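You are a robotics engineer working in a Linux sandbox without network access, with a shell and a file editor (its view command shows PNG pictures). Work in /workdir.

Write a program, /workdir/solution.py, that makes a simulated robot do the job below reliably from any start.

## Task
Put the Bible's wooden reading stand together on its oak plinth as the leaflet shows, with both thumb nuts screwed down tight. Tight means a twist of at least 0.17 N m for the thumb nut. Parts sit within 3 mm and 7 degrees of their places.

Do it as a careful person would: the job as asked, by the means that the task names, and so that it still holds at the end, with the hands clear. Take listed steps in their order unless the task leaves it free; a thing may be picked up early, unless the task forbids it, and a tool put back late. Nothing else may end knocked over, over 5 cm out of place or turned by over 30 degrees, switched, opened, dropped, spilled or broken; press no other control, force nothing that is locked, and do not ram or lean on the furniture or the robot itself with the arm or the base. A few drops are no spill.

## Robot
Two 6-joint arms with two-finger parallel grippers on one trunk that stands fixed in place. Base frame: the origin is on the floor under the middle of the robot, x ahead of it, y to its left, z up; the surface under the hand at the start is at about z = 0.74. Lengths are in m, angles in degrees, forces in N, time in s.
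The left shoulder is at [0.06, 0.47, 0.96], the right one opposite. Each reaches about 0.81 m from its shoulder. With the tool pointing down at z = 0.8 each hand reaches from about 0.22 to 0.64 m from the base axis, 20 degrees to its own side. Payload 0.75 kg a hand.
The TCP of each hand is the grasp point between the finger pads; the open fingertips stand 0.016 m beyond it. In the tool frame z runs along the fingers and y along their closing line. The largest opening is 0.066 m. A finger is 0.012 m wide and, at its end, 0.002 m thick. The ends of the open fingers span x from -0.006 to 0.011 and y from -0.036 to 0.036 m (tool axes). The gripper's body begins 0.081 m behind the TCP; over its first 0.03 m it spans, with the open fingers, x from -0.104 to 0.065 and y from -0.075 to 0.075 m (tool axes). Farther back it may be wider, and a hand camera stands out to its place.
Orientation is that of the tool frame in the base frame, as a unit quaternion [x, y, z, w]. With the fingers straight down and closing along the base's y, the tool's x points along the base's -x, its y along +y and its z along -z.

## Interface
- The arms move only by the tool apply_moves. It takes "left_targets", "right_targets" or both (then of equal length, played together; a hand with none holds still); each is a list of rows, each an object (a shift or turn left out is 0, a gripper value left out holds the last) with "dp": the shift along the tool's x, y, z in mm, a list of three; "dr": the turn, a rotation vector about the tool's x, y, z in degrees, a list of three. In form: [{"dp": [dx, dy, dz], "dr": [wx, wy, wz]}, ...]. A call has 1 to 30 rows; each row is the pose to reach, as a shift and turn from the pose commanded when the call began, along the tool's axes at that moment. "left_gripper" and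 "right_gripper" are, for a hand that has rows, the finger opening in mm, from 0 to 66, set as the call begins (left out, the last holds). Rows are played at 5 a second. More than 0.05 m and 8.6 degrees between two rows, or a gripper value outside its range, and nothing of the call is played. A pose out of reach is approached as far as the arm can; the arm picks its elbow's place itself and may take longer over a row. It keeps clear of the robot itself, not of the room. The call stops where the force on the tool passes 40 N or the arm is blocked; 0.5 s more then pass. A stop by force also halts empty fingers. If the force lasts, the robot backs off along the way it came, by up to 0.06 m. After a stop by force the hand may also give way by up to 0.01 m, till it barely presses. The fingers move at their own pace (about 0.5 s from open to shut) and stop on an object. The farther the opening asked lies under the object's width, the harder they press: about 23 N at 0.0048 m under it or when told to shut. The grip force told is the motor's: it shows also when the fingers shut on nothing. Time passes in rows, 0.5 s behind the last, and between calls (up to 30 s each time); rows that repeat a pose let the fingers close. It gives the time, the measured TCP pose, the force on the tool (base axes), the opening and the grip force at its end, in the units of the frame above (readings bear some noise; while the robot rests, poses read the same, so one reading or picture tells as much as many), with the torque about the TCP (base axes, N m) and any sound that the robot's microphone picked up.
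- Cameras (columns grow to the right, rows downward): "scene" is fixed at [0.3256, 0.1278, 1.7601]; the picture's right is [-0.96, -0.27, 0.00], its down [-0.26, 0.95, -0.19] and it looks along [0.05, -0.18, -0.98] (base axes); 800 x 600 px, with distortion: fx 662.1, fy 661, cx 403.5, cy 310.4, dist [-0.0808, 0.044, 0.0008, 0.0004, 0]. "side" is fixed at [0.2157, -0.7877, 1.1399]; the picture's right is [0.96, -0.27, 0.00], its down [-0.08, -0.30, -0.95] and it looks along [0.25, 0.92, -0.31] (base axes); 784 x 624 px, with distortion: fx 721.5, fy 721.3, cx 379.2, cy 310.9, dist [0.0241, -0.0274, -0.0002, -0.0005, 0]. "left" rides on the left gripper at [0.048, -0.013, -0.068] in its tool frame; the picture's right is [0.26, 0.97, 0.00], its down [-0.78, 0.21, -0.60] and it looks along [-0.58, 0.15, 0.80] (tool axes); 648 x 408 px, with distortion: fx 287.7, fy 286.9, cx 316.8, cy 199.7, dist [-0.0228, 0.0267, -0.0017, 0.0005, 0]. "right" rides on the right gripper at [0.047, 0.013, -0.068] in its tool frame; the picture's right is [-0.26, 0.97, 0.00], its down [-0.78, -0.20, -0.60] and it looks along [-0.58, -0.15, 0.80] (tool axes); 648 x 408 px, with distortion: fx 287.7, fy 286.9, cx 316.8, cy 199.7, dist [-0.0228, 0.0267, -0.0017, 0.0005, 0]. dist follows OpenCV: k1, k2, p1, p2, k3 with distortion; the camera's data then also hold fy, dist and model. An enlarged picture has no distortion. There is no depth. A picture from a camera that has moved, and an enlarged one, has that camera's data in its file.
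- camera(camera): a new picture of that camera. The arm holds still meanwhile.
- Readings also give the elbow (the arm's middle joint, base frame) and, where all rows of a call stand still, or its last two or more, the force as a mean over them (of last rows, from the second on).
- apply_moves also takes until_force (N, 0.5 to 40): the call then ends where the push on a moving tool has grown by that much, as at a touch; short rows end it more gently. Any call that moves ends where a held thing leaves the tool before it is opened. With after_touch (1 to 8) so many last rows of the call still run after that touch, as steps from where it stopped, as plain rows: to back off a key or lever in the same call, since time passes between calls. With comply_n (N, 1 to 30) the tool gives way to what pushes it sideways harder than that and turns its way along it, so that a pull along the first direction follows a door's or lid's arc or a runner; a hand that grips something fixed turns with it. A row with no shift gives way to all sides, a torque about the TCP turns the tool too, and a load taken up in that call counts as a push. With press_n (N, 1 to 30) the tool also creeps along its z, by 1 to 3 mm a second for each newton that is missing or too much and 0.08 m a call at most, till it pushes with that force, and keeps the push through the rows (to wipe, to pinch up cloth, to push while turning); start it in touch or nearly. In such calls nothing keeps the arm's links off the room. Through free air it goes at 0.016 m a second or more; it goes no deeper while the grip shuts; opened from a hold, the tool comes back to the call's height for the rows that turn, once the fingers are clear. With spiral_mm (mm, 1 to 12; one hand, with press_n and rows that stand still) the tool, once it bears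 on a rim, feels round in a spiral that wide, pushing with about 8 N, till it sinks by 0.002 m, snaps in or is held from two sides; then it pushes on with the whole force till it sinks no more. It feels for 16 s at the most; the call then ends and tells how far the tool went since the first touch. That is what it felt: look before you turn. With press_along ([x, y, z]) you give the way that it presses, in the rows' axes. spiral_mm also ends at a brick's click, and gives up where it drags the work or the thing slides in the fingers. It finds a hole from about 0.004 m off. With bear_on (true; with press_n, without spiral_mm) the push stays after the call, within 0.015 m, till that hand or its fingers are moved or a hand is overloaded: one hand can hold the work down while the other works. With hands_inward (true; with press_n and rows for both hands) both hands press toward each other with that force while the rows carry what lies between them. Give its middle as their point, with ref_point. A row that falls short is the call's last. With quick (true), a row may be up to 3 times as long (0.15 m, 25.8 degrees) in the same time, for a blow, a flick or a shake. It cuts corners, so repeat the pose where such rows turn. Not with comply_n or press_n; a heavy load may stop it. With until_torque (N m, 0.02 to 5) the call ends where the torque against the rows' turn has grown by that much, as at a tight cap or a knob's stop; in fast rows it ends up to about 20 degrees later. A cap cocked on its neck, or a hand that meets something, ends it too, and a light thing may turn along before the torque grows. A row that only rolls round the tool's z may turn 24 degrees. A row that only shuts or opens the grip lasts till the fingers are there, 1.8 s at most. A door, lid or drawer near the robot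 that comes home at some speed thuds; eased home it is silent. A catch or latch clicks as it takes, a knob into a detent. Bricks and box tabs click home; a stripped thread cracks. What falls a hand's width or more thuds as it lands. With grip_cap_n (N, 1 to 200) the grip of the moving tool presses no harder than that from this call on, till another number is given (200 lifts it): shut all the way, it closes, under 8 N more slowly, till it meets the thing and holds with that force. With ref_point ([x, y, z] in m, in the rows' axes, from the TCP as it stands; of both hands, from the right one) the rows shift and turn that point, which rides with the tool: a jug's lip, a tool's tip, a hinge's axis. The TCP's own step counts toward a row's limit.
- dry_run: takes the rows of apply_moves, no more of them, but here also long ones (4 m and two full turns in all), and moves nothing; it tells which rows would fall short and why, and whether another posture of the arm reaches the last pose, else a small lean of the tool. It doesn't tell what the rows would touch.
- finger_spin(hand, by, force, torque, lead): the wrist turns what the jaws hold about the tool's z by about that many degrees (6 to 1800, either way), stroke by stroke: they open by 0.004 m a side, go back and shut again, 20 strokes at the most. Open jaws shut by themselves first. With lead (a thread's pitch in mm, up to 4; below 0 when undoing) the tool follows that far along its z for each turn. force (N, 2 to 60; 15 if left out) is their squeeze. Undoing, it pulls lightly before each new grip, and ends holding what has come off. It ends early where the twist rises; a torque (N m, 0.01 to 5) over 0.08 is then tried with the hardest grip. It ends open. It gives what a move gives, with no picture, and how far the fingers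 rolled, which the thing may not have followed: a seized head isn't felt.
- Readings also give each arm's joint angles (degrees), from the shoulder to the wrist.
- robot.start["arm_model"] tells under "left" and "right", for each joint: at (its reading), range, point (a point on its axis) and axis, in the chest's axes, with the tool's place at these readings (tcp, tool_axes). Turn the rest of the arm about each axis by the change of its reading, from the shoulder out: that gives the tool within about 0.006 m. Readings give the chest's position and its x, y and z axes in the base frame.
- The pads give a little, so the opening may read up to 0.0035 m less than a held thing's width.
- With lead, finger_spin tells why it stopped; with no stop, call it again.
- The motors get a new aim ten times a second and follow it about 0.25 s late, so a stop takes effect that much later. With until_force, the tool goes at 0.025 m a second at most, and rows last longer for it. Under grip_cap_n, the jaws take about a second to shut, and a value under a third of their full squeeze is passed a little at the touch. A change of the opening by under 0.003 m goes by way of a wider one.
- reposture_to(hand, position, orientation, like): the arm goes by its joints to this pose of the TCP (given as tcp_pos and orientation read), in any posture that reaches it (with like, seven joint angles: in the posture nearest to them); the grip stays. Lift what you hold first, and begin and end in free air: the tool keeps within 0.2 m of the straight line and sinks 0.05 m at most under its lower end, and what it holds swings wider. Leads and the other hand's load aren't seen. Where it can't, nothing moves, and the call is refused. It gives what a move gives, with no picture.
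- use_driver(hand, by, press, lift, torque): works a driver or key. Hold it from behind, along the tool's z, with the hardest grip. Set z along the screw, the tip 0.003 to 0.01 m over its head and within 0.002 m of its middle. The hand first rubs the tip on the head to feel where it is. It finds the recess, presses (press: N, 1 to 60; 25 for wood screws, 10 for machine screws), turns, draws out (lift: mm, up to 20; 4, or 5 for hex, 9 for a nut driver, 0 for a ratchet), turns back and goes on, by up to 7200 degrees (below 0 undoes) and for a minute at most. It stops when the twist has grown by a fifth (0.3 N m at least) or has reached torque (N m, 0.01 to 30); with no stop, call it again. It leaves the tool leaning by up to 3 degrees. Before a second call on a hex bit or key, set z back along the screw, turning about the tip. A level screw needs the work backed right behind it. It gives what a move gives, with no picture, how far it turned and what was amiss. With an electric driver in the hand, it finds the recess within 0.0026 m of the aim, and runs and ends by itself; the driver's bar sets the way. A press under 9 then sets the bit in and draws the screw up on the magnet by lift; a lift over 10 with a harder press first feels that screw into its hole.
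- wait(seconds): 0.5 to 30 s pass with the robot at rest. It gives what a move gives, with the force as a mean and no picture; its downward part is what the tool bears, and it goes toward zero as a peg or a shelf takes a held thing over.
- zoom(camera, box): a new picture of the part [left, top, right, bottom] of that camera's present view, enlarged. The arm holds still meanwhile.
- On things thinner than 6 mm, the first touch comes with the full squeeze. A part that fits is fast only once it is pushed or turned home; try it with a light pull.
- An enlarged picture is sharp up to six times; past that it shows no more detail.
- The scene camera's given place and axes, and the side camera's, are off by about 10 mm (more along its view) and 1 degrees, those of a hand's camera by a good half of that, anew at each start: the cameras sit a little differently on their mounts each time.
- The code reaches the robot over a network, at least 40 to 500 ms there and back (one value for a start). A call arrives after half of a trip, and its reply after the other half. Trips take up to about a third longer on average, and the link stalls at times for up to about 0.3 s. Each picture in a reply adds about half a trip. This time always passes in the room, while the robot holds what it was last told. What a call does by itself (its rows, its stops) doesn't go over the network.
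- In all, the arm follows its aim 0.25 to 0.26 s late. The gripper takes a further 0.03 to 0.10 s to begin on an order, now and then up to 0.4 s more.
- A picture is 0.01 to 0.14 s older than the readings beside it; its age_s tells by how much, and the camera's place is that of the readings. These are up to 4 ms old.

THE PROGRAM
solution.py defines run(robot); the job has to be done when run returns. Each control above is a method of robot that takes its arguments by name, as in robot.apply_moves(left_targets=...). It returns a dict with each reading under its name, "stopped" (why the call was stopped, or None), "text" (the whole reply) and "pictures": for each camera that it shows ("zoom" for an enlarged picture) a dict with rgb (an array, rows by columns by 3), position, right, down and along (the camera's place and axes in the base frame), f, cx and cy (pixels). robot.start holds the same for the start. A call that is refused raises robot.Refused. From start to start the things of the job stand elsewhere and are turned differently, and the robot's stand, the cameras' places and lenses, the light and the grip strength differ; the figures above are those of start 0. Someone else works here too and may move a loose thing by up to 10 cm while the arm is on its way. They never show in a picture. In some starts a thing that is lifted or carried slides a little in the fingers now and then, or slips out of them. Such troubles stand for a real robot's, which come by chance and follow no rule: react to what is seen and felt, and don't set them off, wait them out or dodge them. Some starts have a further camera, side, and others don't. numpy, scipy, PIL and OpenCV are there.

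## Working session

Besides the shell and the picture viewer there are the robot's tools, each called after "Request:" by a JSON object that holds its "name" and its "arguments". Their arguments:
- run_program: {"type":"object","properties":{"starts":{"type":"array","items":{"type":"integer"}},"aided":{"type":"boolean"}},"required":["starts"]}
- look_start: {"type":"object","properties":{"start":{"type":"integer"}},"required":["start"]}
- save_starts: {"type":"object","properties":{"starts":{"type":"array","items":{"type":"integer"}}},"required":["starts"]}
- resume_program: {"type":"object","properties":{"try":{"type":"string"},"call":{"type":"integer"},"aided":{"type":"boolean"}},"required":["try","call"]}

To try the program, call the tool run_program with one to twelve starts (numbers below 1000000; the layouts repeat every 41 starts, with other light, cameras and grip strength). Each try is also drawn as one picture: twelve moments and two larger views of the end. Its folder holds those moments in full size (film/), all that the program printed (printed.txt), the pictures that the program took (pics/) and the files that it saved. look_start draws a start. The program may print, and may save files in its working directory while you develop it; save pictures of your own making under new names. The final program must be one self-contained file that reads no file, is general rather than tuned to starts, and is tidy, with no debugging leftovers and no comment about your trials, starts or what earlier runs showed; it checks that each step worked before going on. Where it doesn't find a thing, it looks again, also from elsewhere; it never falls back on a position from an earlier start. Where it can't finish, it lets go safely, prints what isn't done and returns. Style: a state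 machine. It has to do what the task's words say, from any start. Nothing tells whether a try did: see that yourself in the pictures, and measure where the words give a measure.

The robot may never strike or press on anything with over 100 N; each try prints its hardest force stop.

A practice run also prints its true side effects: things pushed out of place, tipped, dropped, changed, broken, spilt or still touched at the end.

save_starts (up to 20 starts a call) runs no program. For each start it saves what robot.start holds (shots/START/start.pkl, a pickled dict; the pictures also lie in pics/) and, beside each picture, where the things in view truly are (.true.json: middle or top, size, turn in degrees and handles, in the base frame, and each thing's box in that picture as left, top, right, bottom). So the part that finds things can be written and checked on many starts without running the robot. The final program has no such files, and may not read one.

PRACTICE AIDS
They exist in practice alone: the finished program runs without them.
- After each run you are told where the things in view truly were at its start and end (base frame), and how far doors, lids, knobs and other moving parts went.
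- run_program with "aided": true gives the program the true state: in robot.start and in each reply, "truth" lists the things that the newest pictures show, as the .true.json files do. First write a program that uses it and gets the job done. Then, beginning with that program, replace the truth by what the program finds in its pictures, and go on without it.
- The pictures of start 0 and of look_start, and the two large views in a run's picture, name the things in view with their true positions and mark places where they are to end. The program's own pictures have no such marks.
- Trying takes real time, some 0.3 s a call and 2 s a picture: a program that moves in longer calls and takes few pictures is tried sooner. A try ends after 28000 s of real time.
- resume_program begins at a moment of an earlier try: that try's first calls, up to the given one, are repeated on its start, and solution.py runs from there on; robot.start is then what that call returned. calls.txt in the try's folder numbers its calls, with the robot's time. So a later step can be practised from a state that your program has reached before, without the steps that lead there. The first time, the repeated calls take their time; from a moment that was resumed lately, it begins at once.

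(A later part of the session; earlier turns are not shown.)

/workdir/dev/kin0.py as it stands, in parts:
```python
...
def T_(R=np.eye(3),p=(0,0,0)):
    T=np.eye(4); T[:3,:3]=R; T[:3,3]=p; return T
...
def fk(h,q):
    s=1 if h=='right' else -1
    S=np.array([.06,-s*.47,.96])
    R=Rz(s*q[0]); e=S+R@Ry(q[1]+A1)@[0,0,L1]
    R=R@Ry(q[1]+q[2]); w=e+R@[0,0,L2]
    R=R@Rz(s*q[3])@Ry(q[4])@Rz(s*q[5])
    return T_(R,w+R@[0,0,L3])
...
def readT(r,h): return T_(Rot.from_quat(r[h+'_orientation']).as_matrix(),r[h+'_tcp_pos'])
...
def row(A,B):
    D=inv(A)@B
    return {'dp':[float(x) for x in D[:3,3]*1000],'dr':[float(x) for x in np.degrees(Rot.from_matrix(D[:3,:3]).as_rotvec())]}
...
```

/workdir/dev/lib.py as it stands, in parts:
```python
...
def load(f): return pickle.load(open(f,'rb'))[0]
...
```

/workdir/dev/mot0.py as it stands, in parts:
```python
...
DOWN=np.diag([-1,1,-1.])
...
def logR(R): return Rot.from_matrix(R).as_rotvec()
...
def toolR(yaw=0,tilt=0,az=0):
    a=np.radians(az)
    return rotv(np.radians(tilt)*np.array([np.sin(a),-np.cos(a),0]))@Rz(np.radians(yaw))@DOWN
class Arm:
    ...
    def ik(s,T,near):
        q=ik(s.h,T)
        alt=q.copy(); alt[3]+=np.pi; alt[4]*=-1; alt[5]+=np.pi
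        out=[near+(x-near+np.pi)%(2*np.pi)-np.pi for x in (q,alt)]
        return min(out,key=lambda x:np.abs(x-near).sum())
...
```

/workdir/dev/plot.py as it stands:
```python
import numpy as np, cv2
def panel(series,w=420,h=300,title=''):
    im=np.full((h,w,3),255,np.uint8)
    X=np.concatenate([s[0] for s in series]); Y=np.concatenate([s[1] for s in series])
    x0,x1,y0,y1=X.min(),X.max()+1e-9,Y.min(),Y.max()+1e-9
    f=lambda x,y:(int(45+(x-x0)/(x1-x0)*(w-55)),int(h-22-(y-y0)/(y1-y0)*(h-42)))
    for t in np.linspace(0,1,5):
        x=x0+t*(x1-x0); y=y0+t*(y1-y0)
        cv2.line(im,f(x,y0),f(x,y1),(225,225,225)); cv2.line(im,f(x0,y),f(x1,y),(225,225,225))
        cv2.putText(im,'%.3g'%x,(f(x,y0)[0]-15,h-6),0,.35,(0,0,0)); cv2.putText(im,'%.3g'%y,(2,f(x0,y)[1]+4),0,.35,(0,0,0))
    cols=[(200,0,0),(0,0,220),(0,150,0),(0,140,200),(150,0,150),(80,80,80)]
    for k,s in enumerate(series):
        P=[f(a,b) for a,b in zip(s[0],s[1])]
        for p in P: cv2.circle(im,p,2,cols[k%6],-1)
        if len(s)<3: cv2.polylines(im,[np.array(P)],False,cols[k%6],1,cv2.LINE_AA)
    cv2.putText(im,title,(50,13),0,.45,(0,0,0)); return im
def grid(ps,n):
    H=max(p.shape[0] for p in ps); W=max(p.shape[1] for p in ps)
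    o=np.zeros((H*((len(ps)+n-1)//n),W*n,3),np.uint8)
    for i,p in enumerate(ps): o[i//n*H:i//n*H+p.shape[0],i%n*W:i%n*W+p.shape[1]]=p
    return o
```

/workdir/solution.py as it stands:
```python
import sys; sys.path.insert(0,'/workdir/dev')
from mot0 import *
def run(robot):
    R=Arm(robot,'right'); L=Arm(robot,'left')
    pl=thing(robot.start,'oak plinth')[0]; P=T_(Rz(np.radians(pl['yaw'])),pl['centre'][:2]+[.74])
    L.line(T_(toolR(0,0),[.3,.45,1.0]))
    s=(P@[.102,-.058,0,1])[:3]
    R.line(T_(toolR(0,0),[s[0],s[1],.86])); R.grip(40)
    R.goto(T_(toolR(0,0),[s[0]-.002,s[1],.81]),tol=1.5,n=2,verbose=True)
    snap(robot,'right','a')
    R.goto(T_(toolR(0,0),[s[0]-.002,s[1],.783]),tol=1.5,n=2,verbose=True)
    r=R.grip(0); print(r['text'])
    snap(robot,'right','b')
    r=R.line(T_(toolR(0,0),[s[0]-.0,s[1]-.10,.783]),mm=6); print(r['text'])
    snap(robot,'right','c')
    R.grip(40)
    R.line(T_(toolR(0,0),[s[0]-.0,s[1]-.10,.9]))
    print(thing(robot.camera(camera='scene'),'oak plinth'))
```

View /tmp/m.png

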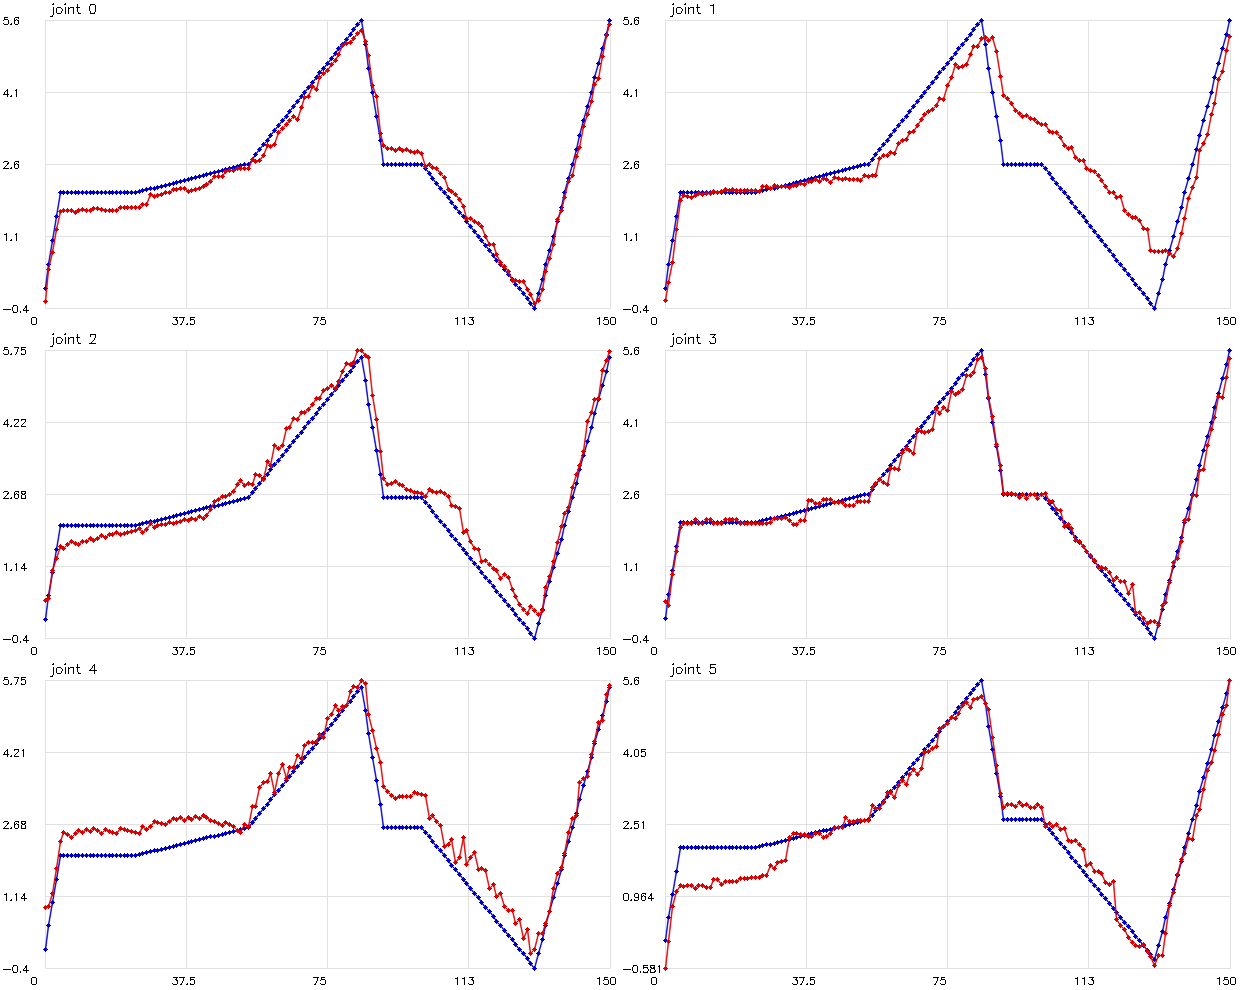

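```bash
cd /workdir/dev; cat > t4.py <<'E'
from lib import *
import kin0
log=pickle.load(open('/workdir/runs/007_start14/log.pkl','rb'))
for i,l in enumerate(log):
    if i<8 or 28<i<40 or 55<i<70 or 88<i<125:
        A=kin0.fk('right',l[1]);B=kin0.fk('right',l[2])
        print(i,l[0],np.degrees(l[2]-l[1]).round(2),np.degrees(l[3]-l[2]).round(2),((B-A)[:3,3]*1000).round(1),l[4],round(l[6],1))
E
python3 t4.py
```

```text
0 go [-0.25 -0.24  0.41  0.36  0.9  -0.58] [ 0.1   0.08 -0.13 -0.06 -0.02  0.02] [-3.2 -4.  -0.1] [-9.4, -8.5, -1.1] 3.3
1 0.5 [-0.09 -0.38 -0.07 -0.23  0.41 -0.51] [ 0.04  0.11 -0.15  0.03  0.07 -0.05] [ 0.4 -1.7  3.4] [0.9, -0.6, 2.3] 4.3
2 0.5 [-0.24 -0.44  0.04 -0.08  0.19 -0.27] [-0.01  0.18 -0.16 -0.02 -0.01  0.01] [ 1.1 -2.   3.3] [0.5, -0.8, 3.9] 5.4
3 0.5 [-0.27 -0.26 -0.21 -0.09  0.22 -0.44] [ 0.01  0.1  -0.11 -0.01  0.06 -0.02] [ 2.  -1.4  3.1] [0.3, 0.2, 4.4] 6.4
4 0.5 [-0.38 -0.16 -0.43 -0.1   0.31 -0.81] [ 0.03  0.2  -0.18  0.1   0.07  0.06] [ 3.3 -1.4  3.4] [-0.1, 0.8, 3.6] 7.4
5 0 [-0.37 -0.06 -0.48 -0.02  0.5  -0.82] [ 0.02  0.1  -0.04  0.02 -0.02  0.07] [ 2.7 -1.5  2.9] [0.2, 0.3, 3.8] 8.4
6 0 [-0.37 -0.09 -0.4  -0.02  0.44 -0.82] [ 0.01  0.12 -0.12  0.02  0.04  0.06] [ 2.5 -1.6  2.7] [1.1, 0.1, 1.7] 9.4
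7 0 [-0.37 -0.1  -0.34 -0.02  0.4  -0.82] [ 0.01  0.14 -0.08  0.02  0.09  0.06] [ 2.4 -1.7  2.5] [0.7, -0.5, 2.8] 10.3
29 0.02 [-0.17  0.05 -0.13 -0.01  0.62 -0.55] [ 0.01  0.08 -0.09  0.01  0.06 -0.01] [-0.1 -2.   0.4] [-1.8, -2.9, 0.2] 32.4
30 0.02 [-0.17  0.02 -0.13 -0.02  0.59 -0.43] [-0.01  0.1  -0.11  0.    0.07 -0.15] [-0.  -1.9  0.7] [-0.7, -2.0, 2.1] 33.4
31 0.02 [-0.18 -0.01 -0.12 -0.04  0.54 -0.44] [-0.02  0.1  -0.14  0.    0.1  -0.15] [ 0.2 -1.9  0.8] [-1.2, -1.6, 1.5] 34.3
32 0.02 [-0.16 -0.02 -0.13 -0.06  0.51 -0.43] [-0.05  0.1  -0.15 -0.    0.12 -0.09] [ 0.2 -1.8  0.9] [-0.7, -0.6, 2.6] 35.3
33 0.02 [-0.17 -0.07 -0.12 -0.13  0.56  0.04] [ 0.03  0.12 -0.18  0.05  0.05 -0.08] [ 0.3 -2.1  1.3] [-0.7, -1.6, 1.1] 36.3
34 0.02 [-0.14 -0.04 -0.16 -0.23  0.6   0.1 ] [-0.02  0.08 -0.16  0.13 -0.01 -0.05] [ 0.4 -2.1  1.3] [1.9, 1.4, 2.6] 37.2
35 0.02 [-0.15 -0.07 -0.15 -0.25  0.55  0.08] [-0.03  0.09 -0.09  0.13  0.01 -0.06] [ 0.6 -2.1  1.4] [2.1, 1.0, 2.2] 38.2
36 0.02 [-0.16 -0.06 -0.16 -0.18  0.57  0.05] [-0.04  0.15 -0.1   0.04 -0.02 -0.05] [ 0.5 -2.   1.4] [3.4, 2.3, 3.1] 39.3
37 0.02 [-0.18 -0.09 -0.12 -0.2   0.5   0.03] [-0.04  0.16 -0.16  0.04  0.03 -0.04] [ 0.7 -2.2  1.4] [1.7, 2.5, 2.9] 40.2
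38 0.02 [-0.25 -0.05 -0.17  0.19  0.54 -0.05] [ 0.01  0.11 -0.03 -0.07 -0.04  0.01] [ 0.2 -1.5  1.4] [0.0, -0.4, 2.7] 41.3
39 0.02 [-0.26 -0.07 -0.15  0.17  0.48 -0.06] [ 0.    0.11 -0.07  0.03  0.01  0.  ] [ 0.4 -1.5  1.5] [2.0, 1.5, 2.4] 42.2
56 0.1 [-0.14 -0.43  0.29  0.02  0.26  0.05] [-0.01  0.07 -0.11  0.08  0.02 -0.11] [-0.7 -2.1  2.2] [1.8, 1.4, 2.8] 59.4
57 0.1 [-0.23 -0.19  0.17  0.01  0.57 -0.06] [-0.03  0.02 -0.09 -0.01  0.02 -0.  ] [-0.7 -3.   1. ] [-6.3, -6.6, 0.7] 60.4
58 0.1 [-0.23 -0.22 -0.02 -0.16  0.56 -0.04] [-0.03 -0.05  0.    0.06 -0.08 -0.12] [ 0.5 -2.7  2. ] [2.7, 2.5, 3.9] 61.4
59 0.1 [-0.11 -0.33  0.27 -0.3   0.48  0.08] [-0.04  0.16 -0.19  0.1   0.11 -0.14] [-0.6 -3.2  1.5] [-5.4, -6.2, -0.6] 62.4
60 0.1 [-0.23 -0.36  0.09 -0.07  0.55 -0.01] [-0.03  0.09 -0.11  0.07 -0.06 -0.15] [ 0.  -2.7  2.6] [1.7, 1.1, 4.2] 63.4
61 0.1 [-0.3  -0.48  0.42 -0.17  0.04 -0.22] [ 0.04  0.12 -0.14  0.07  0.04 -0.04] [ 0.7 -3.2  1.8] [2.6, 2.0, 4.0] 64.4
62 0.1 [-0.15 -0.38  0.25 -0.3   0.36 -0.05] [-0.    0.11 -0.07  0.1  -0.08 -0.1 ] [ 0.  -3.   1.9] [-3.6, -3.1, 1.9] 65.4
63 0.1 [-0.16 -0.41  0.22 -0.04  0.45 -0.06] [ 0.    0.14 -0.04  0.04 -0.06 -0.1 ] [-0.6 -2.5  2.4] [-3.0, -3.5, 0.3] 66.4
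64 0.1 [-0.18 -0.49  0.48 -0.05  0.05 -0.24] [ 0.03  0.12 -0.1   0.05  0.03  0.09] [-0.4 -2.6  1.7] [3.1, 3.0, 3.7] 67.4
65 0.1 [-0.2  -0.45  0.4  -0.2   0.18 -0.13] [-0.05  0.08 -0.12  0.1   0.01 -0.13] [ 0.  -3.1  1.7] [-2.5, -2.7, 1.4] 68.4
66 0.1 [-0.21 -0.52  0.5  -0.36  0.09 -0.12] [-0.05  0.06 -0.12  0.16 -0.01 -0.14] [ 0.3 -3.6  1.8] [3.4, 3.4, 3.7] 69.4
67 0.1 [-0.37 -0.5   0.37  0.04  0.23 -0.32] [ 0.02  0.04  0.01  0.06 -0.15 -0.04] [ 0.4 -3.3  2.4] [-2.6, -3.2, 2.2] 70.3
68 0.1 [-0.23 -0.46  0.43 -0.09  0.07 -0.3 ] [-0.03  0.1  -0.15  0.09  0.01  0.04] [ 0.1 -2.8  1.7] [-2.0, -3.6, 1.4] 71.3
69 0.1 [-0.12 -0.47  0.33 -0.21  0.26 -0.06] [-0.04  0.1  -0.15  0.11  0.03 -0.2 ] [-0.3 -2.6  2.3] [-3.2, -4.3, 2.2] 72.3
89 -0.5 [0.14 1.32 0.49 0.09 0.88 0.06] [ 0.01  0.22 -0.11  0.01  0.   -0.12] [ -6.2  -4.3 -11.3] [1.3, 1.8, -5.8] 92.7
90 -0.5 [0.38 1.44 0.41 0.01 0.89 0.26] [-0.04  0.1  -0.13  0.09 -0.   -0.02] [ -7.   -2.9 -12.1] [3.1, 2.9, -6.5] 93.7
91 0 [0.31 1.36 0.29 0.   0.76 0.32] [ 0.03  0.08 -0.01 -0.    0.02 -0.07] [ -5.8  -2.4 -11.1] [3.9, 5.1, -4.9] 96.5
92 0 [0.31 1.25 0.31 0.   0.69 0.32] [ 0.03  0.09 -0.13 -0.    0.09 -0.08] [ -5.6  -2.2 -10.4] [3.5, 4.3, -3.9] 99.3
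93 0 [ 0.29  1.12  0.34 -0.    0.63  0.3 ] [ 0.06  0.21 -0.16  0.    0.15 -0.05] [-5.3 -2.2 -9.6] [4.0, 4.9, -4.1] 102.1
94 0 [ 0.33  1.05  0.29 -0.08  0.67  0.37] [-0.09  0.19 -0.21  0.08  0.01 -0.12] [-5.2 -2.  -8.8] [4.2, 4.2, -4.3] 104.9
95 0 [ 0.29  0.99  0.26 -0.    0.67  0.3 ] [-0.04  0.14 -0.18  0.    0.01 -0.06] [-5.  -1.9 -8.3] [4.3, 3.5, -2.7] 107.6
96 0 [ 0.3   1.01  0.17 -0.09  0.67  0.34] [-0.05  0.13 -0.09  0.09  0.01 -0.09] [-4.5 -1.7 -8. ] [3.8, 5.0, -3.0] 110.4
97 0 [ 0.25  0.95  0.15 -0.01  0.67  0.27] [-0.01  0.08 -0.06  0.01  0.02 -0.03] [-4.3 -1.6 -7.5] [3.4, 3.8, -2.9] 113.2
98 0 [ 0.24  0.92  0.1  -0.01  0.75  0.26] [ 0.01  0.12 -0.02  0.01 -0.06 -0.02] [-4.2 -1.7 -7. ] [3.6, 3.0, -3.0] 116.0
99 0 [ 0.27  0.86  0.11 -0.09  0.72  0.32] [-0.03  0.08 -0.03  0.09 -0.04 -0.08] [-4.1 -1.6 -6.6] [3.2, 3.8, -2.8] 118.8
100 0 [ 0.23  0.81  0.09 -0.02  0.7   0.25] [ 0.02  0.12 -0.11  0.02 -0.02 -0.01] [-3.9 -1.5 -6.2] [3.3, 3.7, -1.9] 121.6
101 -0.1 [ 0.05  0.93  0.13  0.11  0.77 -0.04] [-0.01  0.   -0.05 -0.01 -0.09 -0.01] [-3.7 -2.6 -7.2] [3.1, 3.7, -2.6] 123.6
102 -0.1 [0.18 0.87 0.38 0.05 0.4  0.12] [-0.04  0.16 -0.19  0.05  0.09 -0.08] [-4.2 -2.  -8.1] [6.8, 8.1, -2.9] 125.7
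103 -0.1 [0.22 0.97 0.43 0.14 0.55 0.17] [ 0.02  0.17 -0.15  0.06  0.03 -0.02] [-5.3 -2.2 -8.9] [5.1, 5.1, -3.5] 127.6
104 -0.1 [0.3  1.05 0.51 0.07 0.53 0.3 ] [-0.06  0.08 -0.13  0.13 -0.04 -0.15] [ -5.9  -2.2 -10. ] [6.6, 5.8, -3.3] 129.6
105 -0.1 [0.3  1.05 0.63 0.16 0.54 0.3 ] [ 0.05  0.18 -0.15 -0.06  0.04 -0.05] [ -6.5  -2.5 -10.6] [6.2, 5.9, -4.5] 131.6
106 -0.1 [ 0.32  0.98  0.69 -0.08  0.2   0.42] [-0.08  0.15 -0.11  0.08  0.08 -0.08] [ -5.4  -2.3 -10.5] [7.6, 8.6, -3.4] 133.6
107 -0.1 [0.17 1.03 0.73 0.07 0.34 0.26] [-0.03  0.11 -0.05  0.03  0.05 -0.02] [ -5.5  -3.2 -11. ] [-0.1, 0.7, -6.1] 135.6
108 -0.1 [0.22 1.15 0.63 0.08 0.54 0.34] [ 0.02  0.09 -0.05  0.02 -0.06 -0.  ] [ -6.   -3.1 -11.4] [0.2, 0.7, -5.7] 137.6
109 -0.1 [ 0.26  1.03  0.7  -0.07  0.15  0.45] [-0.02  0.1  -0.12  0.07  0.03 -0.11] [ -5.   -2.4 -11.1] [9.5, 9.0, -4.1] 139.6
110 -0.1 [0.27 1.07 0.76 0.01 0.36 0.46] [-0.02  0.16 -0.18  0.09  0.02 -0.02] [ -6.   -2.9 -11.6] [0.3, 0.9, -6.9] 141.6
111 -0.1 [0.22 1.17 0.35 0.01 0.9  0.46] [ 0.02  0.07 -0.07 -0.01 -0.11 -0.02] [ -5.6  -3.  -10.3] [5.6, 5.5, -2.5] 143.6
112 -0.1 [0.06 1.1  0.49 0.   0.41 0.21] [-0.02  0.14 -0.11 -0.   -0.02 -0.07] [ -3.9  -3.1 -10.6] [1.7, 2.2, -4.7] 145.6
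113 -0.1 [0.17 1.17 0.36 0.02 0.67 0.35] [-0.03  0.17 -0.08  0.08  0.01 -0.11] [ -4.8  -2.7 -10.6] [-0.8, -0.4, -6.3] 147.6
114 -0.1 [0.19 1.25 0.31 0.02 0.87 0.29] [-0.05  0.09 -0.03  0.08 -0.08 -0.05] [ -5.3  -2.8 -10.9] [2.5, 3.3, -5.2] 149.7
115 -0.1 [ 0.25  1.25  0.38 -0.04  0.6   0.4 ] [-0.01  0.08 -0.    0.04 -0.01 -0.05] [ -5.   -2.2 -11.4] [3.8, 5.6, -4.2] 151.7
116 -0.1 [0.29 1.26 0.22 0.06 0.72 0.44] [-0.05  0.07 -0.04  0.04  0.06 -0.1 ] [ -5.2  -1.5 -10.8] [-0.2, -0.1, -5.6] 153.7
117 -0.1 [0.2  1.23 0.35 0.15 0.77 0.35] [ 0.05  0.21 -0.17 -0.05  0.11 -0.01] [ -5.4  -2.3 -11.1] [3.0, 3.3, -4.4] 155.7
118 -0.1 [0.13 1.22 0.38 0.17 0.49 0.42] [ 0.01  0.12 -0.1  -0.07  0.09 -0.08] [ -4.5  -2.  -11.3] [5.4, 5.8, -4.5] 157.7
119 -0.1 [0.23 1.31 0.39 0.11 0.69 0.57] [-0.09  0.12 -0.1   0.09 -0.   -0.23] [ -5.4  -2.1 -12. ] [2.2, 1.8, -5.6] 159.6
120 -0.1 [ 0.11  1.31  0.45  0.26  0.53 -0.14] [ 0.03  0.13 -0.07 -0.06 -0.04 -0.02] [ -5.   -2.2 -12.4] [6.1, 6.0, -4.2] 161.6
121 -0.1 [ 0.06  1.42  0.38  0.27  0.7  -0.17] [-0.01  0.01  0.    0.03 -0.02 -0.09] [ -4.9  -2.7 -12.9] [1.7, 1.9, -7.3] 163.7
122 -0.1 [ 0.07  1.24  0.56  0.39  0.52 -0.16] [ 0.07  0.2  -0.18 -0.09  0.06 -0.  ] [ -5.4  -2.4 -12.4] [5.1, 5.0, -4.9] 165.7
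123 -0.1 [ 0.05  1.25  0.59  0.23  0.53 -0.22] [-0.01  0.09 -0.11  0.17  0.06 -0.04] [ -5.   -3.  -12.7] [4.1, 5.3, -3.6] 167.7
124 -0.1 [-0.03  1.29  0.43  0.51  0.63 -0.24] [ 0.07  0.14 -0.15 -0.01  0.06 -0.02] [ -4.8  -2.5 -12.3] [0.6, 1.2, -6.1] 169.7
```

```bash
cd /workdir; cat > dev/exp7.py <<'E'
import sys; sys.path.insert(0,'/workdir/dev')
from mot0 import *
def run(robot):
    h='right'; r=robot.start; rng=np.random.default_rng(0)
    C=readT(r,h); C[:3,:3]=DOWN; c=ik(h,C); q=c.copy(); log=[]
    def go(cs,tag):
        nonlocal r,C,c,q
        Ts=[fk(h,x) for x in cs]
        r=robot.apply_moves(**{h+'_targets':[row(C,T) for T in Ts]}); C=Ts[-1]; c=np.array(cs[-1]); q=ik(h,readT(r,h))
        log.append((tag,np.array(cs),q,r['time_s']))
    def path(c1,n): return [c+(c1-c)*(i+1)/n for i in range(n)]
    def J(q):
        T=fk(h,q); return np.array([np.r_[(fk(h,q+1e-5*e)-T)[:3,3],logR(fk(h,q+1e-5*e)[:3,:3]@T[:3,:3].T)] for e in np.eye(6)]).T/1e-5
    sag=np.radians([0,.5,0.1,0,.5,0]); band=np.radians([.15,.7,.15,.05,.1,.15])
    for mode in 'ABCDE':
      E=[]
      for k in range(6):
        p=np.array([.42,-.15,.86])+rng.uniform(-1,1,3)*[.05,.06,.01]; T=T_(toolR(rng.uniform(-30,30)),p); qt=ik(h,T)
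        qu=ik(h,T_(T[:3,:3],p+[0,0,.03])); d=np.sign(qt-qu)*(np.abs(qt-qu)>1e-4)
        go(path(qu-sag,12),'travel')
        go(path(qt-sag+d*band,4),'down'); errs=[(fk(h,q)-T)[:3,3]]
        for it in range(6):
            e=qt-q
            if mode=='A': go([c+.7*e],mode)
            if mode=='B':
                W=np.diag([1,1,.15,.1,.1,.1]); Jq=W@J(q); x=W@np.r_[(T-fk(h,q))[:3,3],logR(T[:3,:3]@fk(h,q)[:3,:3].T)]
                I=[0,2,3,4,5]; dq=np.zeros(6); dq[I]=np.linalg.lstsq(Jq[:,I],x,rcond=None)[0]
                go([c+.8*dq],mode)
            if mode=='C':
                c1=c+.8*e; b=np.radians([.5,2.2,.8,.5,.8,.5])*np.where(d==0,1,d)
                go([c1-b,c1-b,c1-b/2,c1,c1],mode)
            if mode=='D':
                c1=c+.8*e; b=np.radians([.3,1,.4,.3,.4,.3])
                go([c1+b,c1-b*.8,c1+b*.6,c1-b*.4,c1+b*.2,c1],mode)
            if mode=='E':
                qt=ik(h,T_(T[:3,:3],T[:3,3]-[0,0,.0015])); dq=qt-ik(h,T); T=fk(h,qt)
                go([c+.6*e+dq],mode)
            errs.append((fk(h,q)-T)[:3,3])
        E.append(errs)
      E=np.array(E)*1000
      print(mode,'lat',np.sqrt((E[:,:,:2]**2).sum(2).mean(0)).round(2),'z',np.sqrt((E[:,:,2]**2).mean(0)).round(2))
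    pickle.dump(log,open('log.pkl','wb'))
E
cp dev/exp7.py solution.py
```

```text
(no output)
```

Request:
{"name": "run_program", "arguments": {"starts": [0,3], "aided": true}}

```text
start 0: the program ran to its end; ended at 357 s after 240 calls; force stops 0; side effects: none; picture: runs/010_start0/film.png
truly, at the start (base frame, m): oak plinth middle [0.511, -0.111, 0.762], turned -85.0 degrees; notched side middle [0.531, 0.181, 0.816], turned -82.0 degrees; page peg middle [0.493, 0.241, 0.775], turned -82.0 degrees; notched side middle [0.539, 0.121, 0.816], turned -82.0 degrees; page peg middle [0.549, 0.249, 0.775], turned -82.0 degrees; round rail middle [0.294, 0.161, 0.76], turned -101.0 degrees; round rail middle [0.341, 0.152, 0.76], turned -101.0 degrees; round rail middle [0.388, 0.143, 0.76], turned -101.0 degrees; ledge bar middle [0.362, -0.109, 0.747], turned -92.0 degrees; thumb nut middle [0.283, -0.003, 0.747], turned 46.0 degrees; thumb nut middle [0.276, -0.184, 0.747], turned 6.0 degrees; rail cradle middle [0.341, 0.152, 0.75], turned -101.0 degrees; parts block middle [0.529, 0.185, 0.749], turned -82.0 degrees; pillar middle [0.454, 0.359, 0.786], turned -90.0 degrees; wash basin middle [0.377, 0.359, 0.757], turned -90.0 degrees; pillar middle [0.498, 0.359, 0.786], turned -90.0 degrees
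truly, at the end (base frame, m): oak plinth middle [0.511, -0.111, 0.762], turned -85.0 degrees; notched side middle [0.531, 0.181, 0.816], turned -82.0 degrees; page peg middle [0.493, 0.241, 0.775], turned -82.0 degrees; notched side middle [0.539, 0.121, 0.816], turned -82.0 degrees; page peg middle [0.549, 0.249, 0.775], turned -82.0 degrees; round rail middle [0.294, 0.161, 0.76], turned -101.0 degrees; round rail middle [0.341, 0.152, 0.76], turned -101.0 degrees; round rail middle [0.388, 0.143, 0.76], turned -101.0 degrees; ledge bar middle [0.362, -0.109, 0.747], turned -92.0 degrees; thumb nut middle [0.283, -0.003, 0.747], turned 46.0 degrees; thumb nut middle [0.276, -0.184, 0.747], turned 6.0 degrees; tin lid middle [0.565, -0.39, 0.749], turned 90.0 degrees; rail cradle middle [0.341, 0.152, 0.75], turned -101.0 degrees; parts block middle [0.529, 0.185, 0.749], turned -82.0 degrees; pillar middle [0.454, 0.359, 0.786], turned -90.0 degrees; bread tin middle [0.655, -0.39, 0.755], turned -90.0 degrees
A lat [1.56 0.82 0.89 1.11 1.59 1.9  1.44] z [3.31 0.71 1.53 2.65 2.91 2.95 2.74]
B lat [1.51 0.97 0.69 0.74 0.8  1.16 0.86] z [3.56 1.42 0.9  1.83 1.94 2.07 1.79]
C lat [1.8  1.65 0.72 1.04 1.42 1.2  0.93] z [3.79 0.59 1.2  1.41 1.09 0.71 0.46]
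D lat [1.87 2.33 1.96 1.8  0.64 1.9  1.29] z [4.12 5.74 5.31 4.13 2.59 0.89 1.27]
E lat [2.27 1.26 0.89 0.76 1.1  0.96 1.06] z [4.67 1.71 1.18 0.83 0.39 1.09 1.13]

start 3: the program ran to its end; ended at 344 s after 240 calls; force stops 0; side effects: none; picture: runs/010_start3/film.png
truly, at the start (base frame, m): oak plinth middle [0.602, -0.185, 0.762], turned -86.0 degrees; notched side middle [0.582, 0.092, 0.816], turned -99.0 degrees; page peg middle [0.563, 0.161, 0.775], turned -99.0 degrees; notched side middle [0.573, 0.033, 0.816], turned -99.0 degrees; page peg middle [0.619, 0.152, 0.775], turned -99.0 degrees; round rail middle [0.357, 0.066, 0.76], turned -82.0 degrees; round rail middle [0.405, 0.072, 0.76], turned -82.0 degrees; round rail middle [0.333, -0.073, 0.748], turned -69.0 degrees; ledge bar middle [0.424, -0.21, 0.747], turned -81.0 degrees; thumb nut middle [0.313, -0.094, 0.747], turned -108.0 degrees; thumb nut middle [0.327, -0.176, 0.747], turned 117.0 degrees; bread table middle [0.39, 0.51, 0.758], turned -94.0 degrees; lampstand middle [0.39, 0.44, 0.767], turned -84.0 degrees; tabernacle base middle [0.545, 0.537, 0.749], turned -90.0 degrees; basin foot middle [0.39, 0.375, 0.754], turned -90.0 degrees; rail cradle middle [0.405, 0.072, 0.75], turned -82.0 degrees
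truly, at the end (base frame, m): oak plinth middle [0.602, -0.185, 0.762], turned -86.0 degrees; notched side middle [0.582, 0.092, 0.816], turned -99.0 degrees; page peg middle [0.563, 0.161, 0.775], turned -99.0 degrees; notched side middle [0.573, 0.033, 0.816], turned -99.0 degrees; page peg middle [0.619, 0.152, 0.775], turned -99.0 degrees; round rail middle [0.357, 0.066, 0.76], turned -82.0 degrees; round rail middle [0.405, 0.072, 0.76], turned -82.0 degrees; round rail middle [0.333, -0.073, 0.748], turned -69.0 degrees; ledge bar middle [0.424, -0.21, 0.747], turned -81.0 degrees; thumb nut middle [0.313, -0.094, 0.747], turned -108.0 degrees; thumb nut middle [0.327, -0.176, 0.747], turned 117.0 degrees; rail cradle middle [0.405, 0.072, 0.75], turned -82.0 degrees; tin lid middle [0.615, -0.44, 0.749], turned 90.0 degrees; bread table middle [0.39, 0.51, 0.758], turned -94.0 degrees; parts block middle [0.582, 0.097, 0.749], turned -99.0 degrees; bread tin middle [0.705, -0.44, 0.755], turned -90.0 degrees
A lat [1.67 0.87 1.14 1.24 0.88 1.41 1.42] z [2.79 0.87 2.13 2.35 2.68 2.65 2.54]
B lat [1.95 1.02 0.85 0.93 1.04 0.77 0.85] z [2.42 0.99 1.59 2.2  2.33 1.93 2.07]
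C lat [2.25 1.36 1.12 1.19 1.45 0.97 1.04] z [3.47 1.07 1.07 0.92 1.41 1.15 1.46]
D lat [1.62 1.8  2.23 1.2  1.23 0.73 1.39] z [2.59 6.19 5.27 3.21 2.59 0.83 0.92]
E lat [1.23 0.94 0.69 0.67 0.7  0.7  0.94] z [3.12 1.02 0.75 0.47 0.92 0.59 1.03]
```

```bash
cd /workdir/dev; cat > t4.py <<'E'
from lib import *
log=pickle.load(open('/workdir/runs/010_start0/log.pkl','rb'))
for i in list(range(0,24))+list(range(48,64))+list(range(192,216)):
    l=log[i]; p=log[i-1]
    print(i,l[0][:4].ljust(4),'dc',np.degrees(l[1][-1]-p[1][-1]).round(2),'dq',np.degrees(l[2]-p[2]).round(2),'q-c',np.degrees(l[2]-l[1][-1]).round(2),round(l[3]-p[3],1))
E
python3 t4.py
```

```text
0 trav dc [ 4.53 -3.97  0.33 -0.16  2.94  7.08] dq [ 4.45 -3.71  0.16 -0.11  2.91  7.08] q-c [ 0.01 -0.04 -0.79 -0.11  1.12 -0.25] -353.9
1 down dc [ 0.    3.13  2.22  0.   -4.6   0.  ] dq [-0.09  2.64  2.82  0.07 -4.97  0.14] q-c [-0.08 -0.53 -0.19 -0.05  0.75 -0.1 ] 1.4
2 A    dc [ 0.06  0.23  0.09  0.03 -0.1   0.07] dq [ 0.02  0.54 -0.11 -0.01  0.14  0.03] q-c [-0.11 -0.22 -0.39 -0.09  0.98 -0.15] 0.9
3 A    dc [ 0.04 -0.15  0.17  0.04 -0.2   0.05] dq [ 0.01  0.    0.04  0.   -0.04  0.01] q-c [-0.14 -0.07 -0.52 -0.13  1.14 -0.2 ] 0.9
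4 A    dc [ 0.03 -0.15  0.14  0.04 -0.17  0.05] dq [ 0.01  0.07  0.29 -0.1  -0.42  0.05] q-c [-0.17  0.15 -0.38 -0.27  0.89 -0.19] 0.8
5 A    dc [ 0.03 -0.2  -0.06  0.11  0.13  0.01] dq [-0.04 -0.01  0.04  0.1   0.04 -0.08] q-c [-0.23  0.34 -0.28 -0.27  0.8  -0.28] 0.9
6 A    dc [ 0.05 -0.19 -0.08  0.04  0.1   0.07] dq [ 0.21 -0.01  0.01 -0.21  0.43  0.3 ] q-c [-0.07  0.52 -0.18 -0.52  1.13 -0.04] 0.8
7 A    dc [-0.1  -0.19 -0.09  0.18 -0.2  -0.15] dq [-0.05 -0.01 -0.01  0.39 -0.44 -0.12] q-c [-0.03  0.7  -0.11 -0.31  0.89 -0.02] 0.9
8 trav dc [  5.21  10.09 -26.89  -0.44  16.96 -37.56] dq [  5.13   9.47 -26.79  -0.2   17.   -37.66] q-c [-0.11  0.08 -0.   -0.07  0.93 -0.11] 3.1
9 down dc [ 0.    2.32  3.05 -0.   -4.62 -0.  ] dq [ 0.12  2.08  2.51 -0.07 -4.68  0.15] q-c [ 0.01 -0.15 -0.55 -0.14  0.86  0.03] 1.4
10 A    dc [-0.01 -0.03  0.35  0.1  -0.19 -0.02] dq [-0.03  0.04  0.5   0.05 -0.29 -0.04] q-c [-0.01 -0.08 -0.39 -0.19  0.76  0.02] 0.9
11 A    dc [ 0.01 -0.06 -0.01  0.07  0.02  0.  ] dq [ 0.01  0.    0.06 -0.   -0.06  0.01] q-c [-0.02 -0.02 -0.33 -0.26  0.69  0.02] 0.8
12 A    dc [ 0.01 -0.06 -0.04  0.07  0.06 -0.  ] dq [-0.   -0.03  0.07 -0.   -0.04 -0.  ] q-c [-0.03  0.01 -0.22 -0.33  0.59  0.02] 0.9
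13 A    dc [ 0.01 -0.04 -0.09  0.07  0.09 -0.  ] dq [ 0.02  0.05 -0.08 -0.02  0.19  0.02] q-c [-0.02  0.11 -0.2  -0.42  0.69  0.04] 0.8
14 A    dc [-0.   -0.08 -0.04  0.08 -0.04 -0.02] dq [ 0.01 -0.01 -0.03  0.05  0.29 -0.  ] q-c [-0.01  0.18 -0.19 -0.46  1.01  0.06] 0.9
15 A    dc [-0.01 -0.08 -0.02  0.05 -0.24 -0.02] dq [ 0.    0.01 -0.01  0.26 -0.05 -0.06] q-c [ 0.01  0.27 -0.18 -0.25  1.21  0.01] 0.9
16 trav dc [ 2.24 -6.26  3.72 -0.43  2.3  45.91] dq [ 2.12 -4.7   2.9  -0.27  1.97 45.51] q-c [-0.11  1.83 -1.01 -0.09  0.88 -0.38] 3.0
17 down dc [ 0.    2.48  2.89  0.   -4.62  0.  ] dq [ 0.01  0.48  3.35 -0.   -4.75  0.13] q-c [-0.1  -0.17 -0.54 -0.09  0.75 -0.26] 1.5
18 A    dc [ 0.07 -0.02  0.35  0.06 -0.1   0.18] dq [ 0.1   0.32  0.   -0.03  0.19  0.11] q-c [-0.08  0.17 -0.89 -0.18  1.05 -0.33] 0.9
19 A    dc [ 0.01 -0.24  0.35  0.08 -0.24  0.11] dq [-0.05 -0.03  0.21  0.1  -0.12 -0.08] q-c [-0.14  0.39 -1.03 -0.16  1.16 -0.52] 0.8
20 A    dc [ 0.04 -0.23  0.2   0.01 -0.15  0.17] dq [ 0.05  0.01  0.56  0.05 -0.41  0.17] q-c [-0.13  0.63 -0.67 -0.12  0.9  -0.51] 0.9
21 A    dc [ 0.01 -0.24 -0.19 -0.02  0.14  0.04] dq [ 0.07  0.01  0.06 -0.18  0.23  0.12] q-c [-0.08  0.88 -0.42 -0.28  0.99 -0.44] 0.8
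22 A    dc [-0.04 -0.24 -0.23  0.1  -0.02 -0.04] dq [-0.01 -0.04  0.05  0.16 -0.05 -0.06] q-c [-0.05  1.09 -0.14 -0.22  0.96 -0.46] 0.9
23 A    dc [-0.03 -0.22 -0.27 -0.01  0.02  0.  ] dq [ 0.    0.04 -0.3   0.1   0.31 -0.03] q-c [-0.03  1.35 -0.17 -0.1   1.25 -0.5 ] 0.9
48 trav dc [ -1.57   7.97 -22.04  -0.3   13.91 -21.84] dq [ -1.53   7.27 -21.12  -0.39  13.41 -21.5 ] q-c [ 0.2  -0.25  0.55 -0.21  0.39  0.16] 3.1
49 down dc [ 0.    2.81  2.65  0.   -4.71  0.  ] dq [-0.03  2.73  1.66  0.15 -4.09 -0.07] q-c [ 0.17 -0.33 -0.43 -0.05  1.01  0.08] 1.4
50 B    dc [-0.14  0.    0.32  0.04 -0.29 -0.07] dq [-0.15  0.13  0.13  0.   -0.26 -0.15] q-c [ 0.16 -0.2  -0.62 -0.09  1.04 -0.01] 0.9
51 B    dc [-0.02  0.    0.2   0.04 -0.12  0.06] dq [ 0.01 -0.05  0.3  -0.   -0.25  0.01] q-c [ 0.19 -0.26 -0.52 -0.14  0.92 -0.05] 0.8
52 B    dc [-0.02  0.   -0.04  0.04  0.1   0.05] dq [-0.   -0.    0.07 -0.   -0.06 -0.  ] q-c [ 0.21 -0.26 -0.42 -0.18  0.76 -0.1 ] 0.9
53 B    dc [-0.02  0.   -0.09  0.04  0.15  0.05] dq [-0.03  0.04 -0.04  0.05  0.1  -0.05] q-c [ 0.2  -0.22 -0.37 -0.17  0.7  -0.2 ] 0.8
54 B    dc [ 0.    0.   -0.06  0.    0.06  0.09] dq [ 0.    0.06 -0.02  0.   -0.04  0.  ] q-c [ 0.2  -0.16 -0.32 -0.17  0.61 -0.29] 0.9
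55 B    dc [ 0.    0.   -0.05 -0.    0.07  0.09] dq [-0.01 -0.05  0.09 -0.23  0.06  0.44] q-c [ 0.19 -0.21 -0.17 -0.39  0.59  0.06] 0.9
56 trav dc [  2.49   2.77 -11.33  -0.17   7.56  37.53] dq [  2.31   2.92 -10.92  -0.11   7.58  37.34] q-c [ 0.02 -0.06  0.23 -0.34  0.61 -0.13] 3.0
57 down dc [ 0.    2.66  2.69  0.   -4.6   0.  ] dq [ 0.01  2.37  1.92  0.08 -4.05  0.12] q-c [ 0.03 -0.35 -0.54 -0.26  1.16 -0.01] 1.5
58 B    dc [-0.02  0.    0.43  0.21 -0.43  0.01] dq [ 0.    0.2   0.05 -0.   -0.25  0.  ] q-c [ 0.05 -0.15 -0.92 -0.46  1.34 -0.02] 0.8
59 B    dc [-0.02  0.    0.34  0.21 -0.26  0.01] dq [-0.    0.18  0.34  0.35 -0.2  -0.  ] q-c [ 0.08  0.03 -0.92 -0.33  1.39 -0.03] 1.0
60 B    dc [-0.02  0.    0.03 -0.07 -0.12  0.01] dq [-0.05  0.04  0.26  0.09 -0.22 -0.08] q-c [ 0.05  0.07 -0.69 -0.17  1.3  -0.12] 0.9
61 B    dc [ 0.02  0.   -0.19 -0.14  0.04  0.08] dq [ 0.    0.01  0.01  0.   -0.03 -0.  ] q-c [ 0.03  0.08 -0.49 -0.03  1.23 -0.2 ] 0.8
62 B    dc [ 0.02  0.   -0.2  -0.14  0.06  0.08] dq [-0.01 -0.01  0.03 -0.   -0.03 -0.01] q-c [ 0.01  0.08 -0.25  0.11  1.15 -0.28] 0.9
63 B    dc [ 0.02  0.   -0.22 -0.14  0.08  0.08] dq [ 0.03  0.07 -0.17 -0.09  0.18  0.06] q-c [ 0.01  0.15 -0.2   0.16  1.24 -0.3 ] 0.9
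192 trav dc [-0.01  2.22 -9.19 -0.2   7.38  7.82] dq [-0.01  1.1  -8.29 -0.45  6.24  7.86] q-c [ 0.07 -0.13  0.19 -0.4   0.76 -0.29] 3.0
193 down dc [ 0.    2.7   2.7  -0.   -4.65  0.  ] dq [ 0.02  2.69  1.8   0.03 -4.08  0.03] q-c [ 0.08 -0.14 -0.71 -0.36  1.33 -0.26] 1.5
194 E    dc [-0.05  0.07  0.51  0.22 -0.66  0.15] dq [-0.    0.22  0.15 -0.   -0.36  0.36] q-c [ 0.13  0.01 -1.07 -0.58  1.63 -0.05] 0.8
195 E    dc [-0.05  0.01  0.48  0.22 -0.57 -0.06] dq [-0.03 -0.02  0.87  0.47 -1.22  0.02] q-c [ 0.15 -0.02 -0.69 -0.32  0.98  0.03] 0.9
196 E    dc [-0.03  0.09  0.03 -0.07  0.03 -0.07] dq [ 0.03  0.03  0.31 -0.02 -0.18 -0.08] q-c [ 0.21 -0.08 -0.4  -0.27  0.77  0.03] 0.8
197 E    dc [-0.05  0.14 -0.1  -0.06  0.01 -0.03] dq [-0.01  0.    0.04  0.   -0.04 -0.01] q-c [ 0.25 -0.22 -0.26 -0.21  0.73  0.05] 0.9
198 E    dc [-0.04  0.21 -0.06 -0.06 -0.1  -0.02] dq [-0.02  0.19 -0.01 -0.21  0.13 -0.06] q-c [ 0.27 -0.23 -0.21 -0.36  0.96  0.01] 0.9
199 E    dc [-0.03  0.16  0.01  0.07 -0.31  0.01] dq [-0.02  0.41 -0.05  0.05  0.05  0.08] q-c [ 0.28  0.01 -0.27 -0.39  1.32  0.08] 0.8
200 trav dc [-10.17 -10.47   8.77  -0.32   1.02 -16.47] dq [-10.38  -9.03   7.73   0.12   1.01 -16.62] q-c [ 0.07  1.45 -1.31  0.05  1.31 -0.08] 3.1
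201 down dc [ 0.    3.05  2.48  0.   -4.78 -0.  ] dq [ 0.03  1.23  2.78 -0.28 -4.52  0.15] q-c [ 0.1  -0.37 -1.01 -0.23  1.57  0.07] 1.4
202 E    dc [-0.06  0.23  0.68  0.14 -0.81 -0.04] dq [ 0.    0.3   0.69 -0.   -1.    0.01] q-c [ 0.17 -0.29 -0.99 -0.36  1.39  0.12] 1.0
203 E    dc [-0.07  0.12  0.32  0.14 -0.35 -0.05] dq [-0.02  0.16  0.32  0.4  -0.27 -0.31] q-c [ 0.22 -0.25 -0.99 -0.1   1.46 -0.14] 0.9
204 E    dc [-0.05  0.11  0.19 -0.1  -0.32  0.14] dq [-0.12  0.13  0.38  0.   -0.51 -0.13] q-c [ 0.15 -0.23 -0.8   0.    1.28 -0.41] 0.8
205 E    dc [ 0.02  0.11  0.01 -0.1  -0.15  0.21] dq [-0.02  0.01  0.15 -0.12 -0.11  0.4 ] q-c [ 0.11 -0.33 -0.66 -0.01  1.32 -0.22] 0.9
206 E    dc [ 0.03  0.18 -0.02 -0.03 -0.22 -0.02] dq [-0.01  0.24 -0.07  0.   -0.17 -0.01] q-c [ 0.07 -0.27 -0.71  0.03  1.37 -0.21] 0.8
207 E    dc [ 0.04  0.12  0.08 -0.03 -0.26 -0.02] dq [ 0.05  0.24 -0.02 -0.17 -0.01  0.24] q-c [ 0.08 -0.15 -0.81 -0.12  1.62  0.05] 1.0
208 trav dc [ 5.25 -1.9  -5.61  0.    6.76  4.49] dq [ 5.17 -0.36 -4.78 -0.09  6.29  4.61] q-c [-0.01  1.4   0.02 -0.21  1.14  0.17] 3.0
209 down dc [ 0.    3.08  2.36  0.   -4.69 -0.  ] dq [ 0.05  1.27  1.56 -0.03 -4.42  0.07] q-c [ 0.04 -0.42 -0.79 -0.24  1.42  0.24] 1.5
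210 E    dc [-0.02  0.26  0.54  0.14 -0.71 -0.14] dq [-0.01  0.32  0.53  0.06 -0.75 -0.04] q-c [ 0.05 -0.36 -0.8  -0.32  1.38  0.34] 0.8
211 E    dc [-0.02  0.15  0.27  0.11 -0.4  -0.12] dq [ 0.01  0.17  0.22 -0.   -0.39  0.01] q-c [ 0.08 -0.33 -0.85 -0.43  1.39  0.48] 0.9
212 E    dc [-0.02  0.12  0.2   0.11 -0.3  -0.13] dq [-0.02  0.35  0.06  0.37 -0.07 -0.78] q-c [ 0.08 -0.11 -1.   -0.16  1.63 -0.17] 0.9
213 E    dc [-0.01 -0.    0.22 -0.12 -0.39  0.34] dq [-0.04 -0.01  0.23  0.07 -0.79  0.26] q-c [ 0.05 -0.12 -0.98  0.03  1.22 -0.25] 0.8
214 E    dc [ 0.02  0.08  0.13 -0.16 -0.05  0.18] dq [ 0.06  0.03  0.44 -0.27 -0.2   0.18] q-c [ 0.09 -0.17 -0.68 -0.08  1.08 -0.25] 0.9
215 E    dc [-0.02  0.14 -0.08  0.   -0.06  0.07] dq [-0.02 -0.02  0.1   0.04 -0.24 -0.04] q-c [ 0.1  -0.33 -0.5  -0.03  0.91 -0.35] 0.8
```

```bash
cd /workdir/dev; cat > t4.py <<'E'
from lib import *
g=lambda f:(255*(cv2.imread(f)/255)**.55).astype(np.uint8)
R='/workdir/runs/008_start0/'
ims=[g(R+n+'.png') for n in('f66','f30','f14','f0','z30','z0')]
ims=[cv2.resize(i,(648,408)) for i in ims]
cv2.imwrite('/tmp/m.png',grid(ims,2))
E
python3 t4.py; ls ../runs/008_start0
```

```text
calls.txt
f0.pkl
f0.png
f14.pkl
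f14.png
f30.pkl
f30.png
f50.pkl
f50.png
f66.pkl
f66.png
film
film.png
pics
printed.txt
s0.pkl
s0.png
s1.pkl
s1.png
s2.pkl
s2.png
s3.pkl
s3.png
solution.py
z0.pkl
z0.png
z14.pkl
z14.png
z30.pkl
z30.png
z50.pkl
z50.png
z66.pkl
z66.png
```

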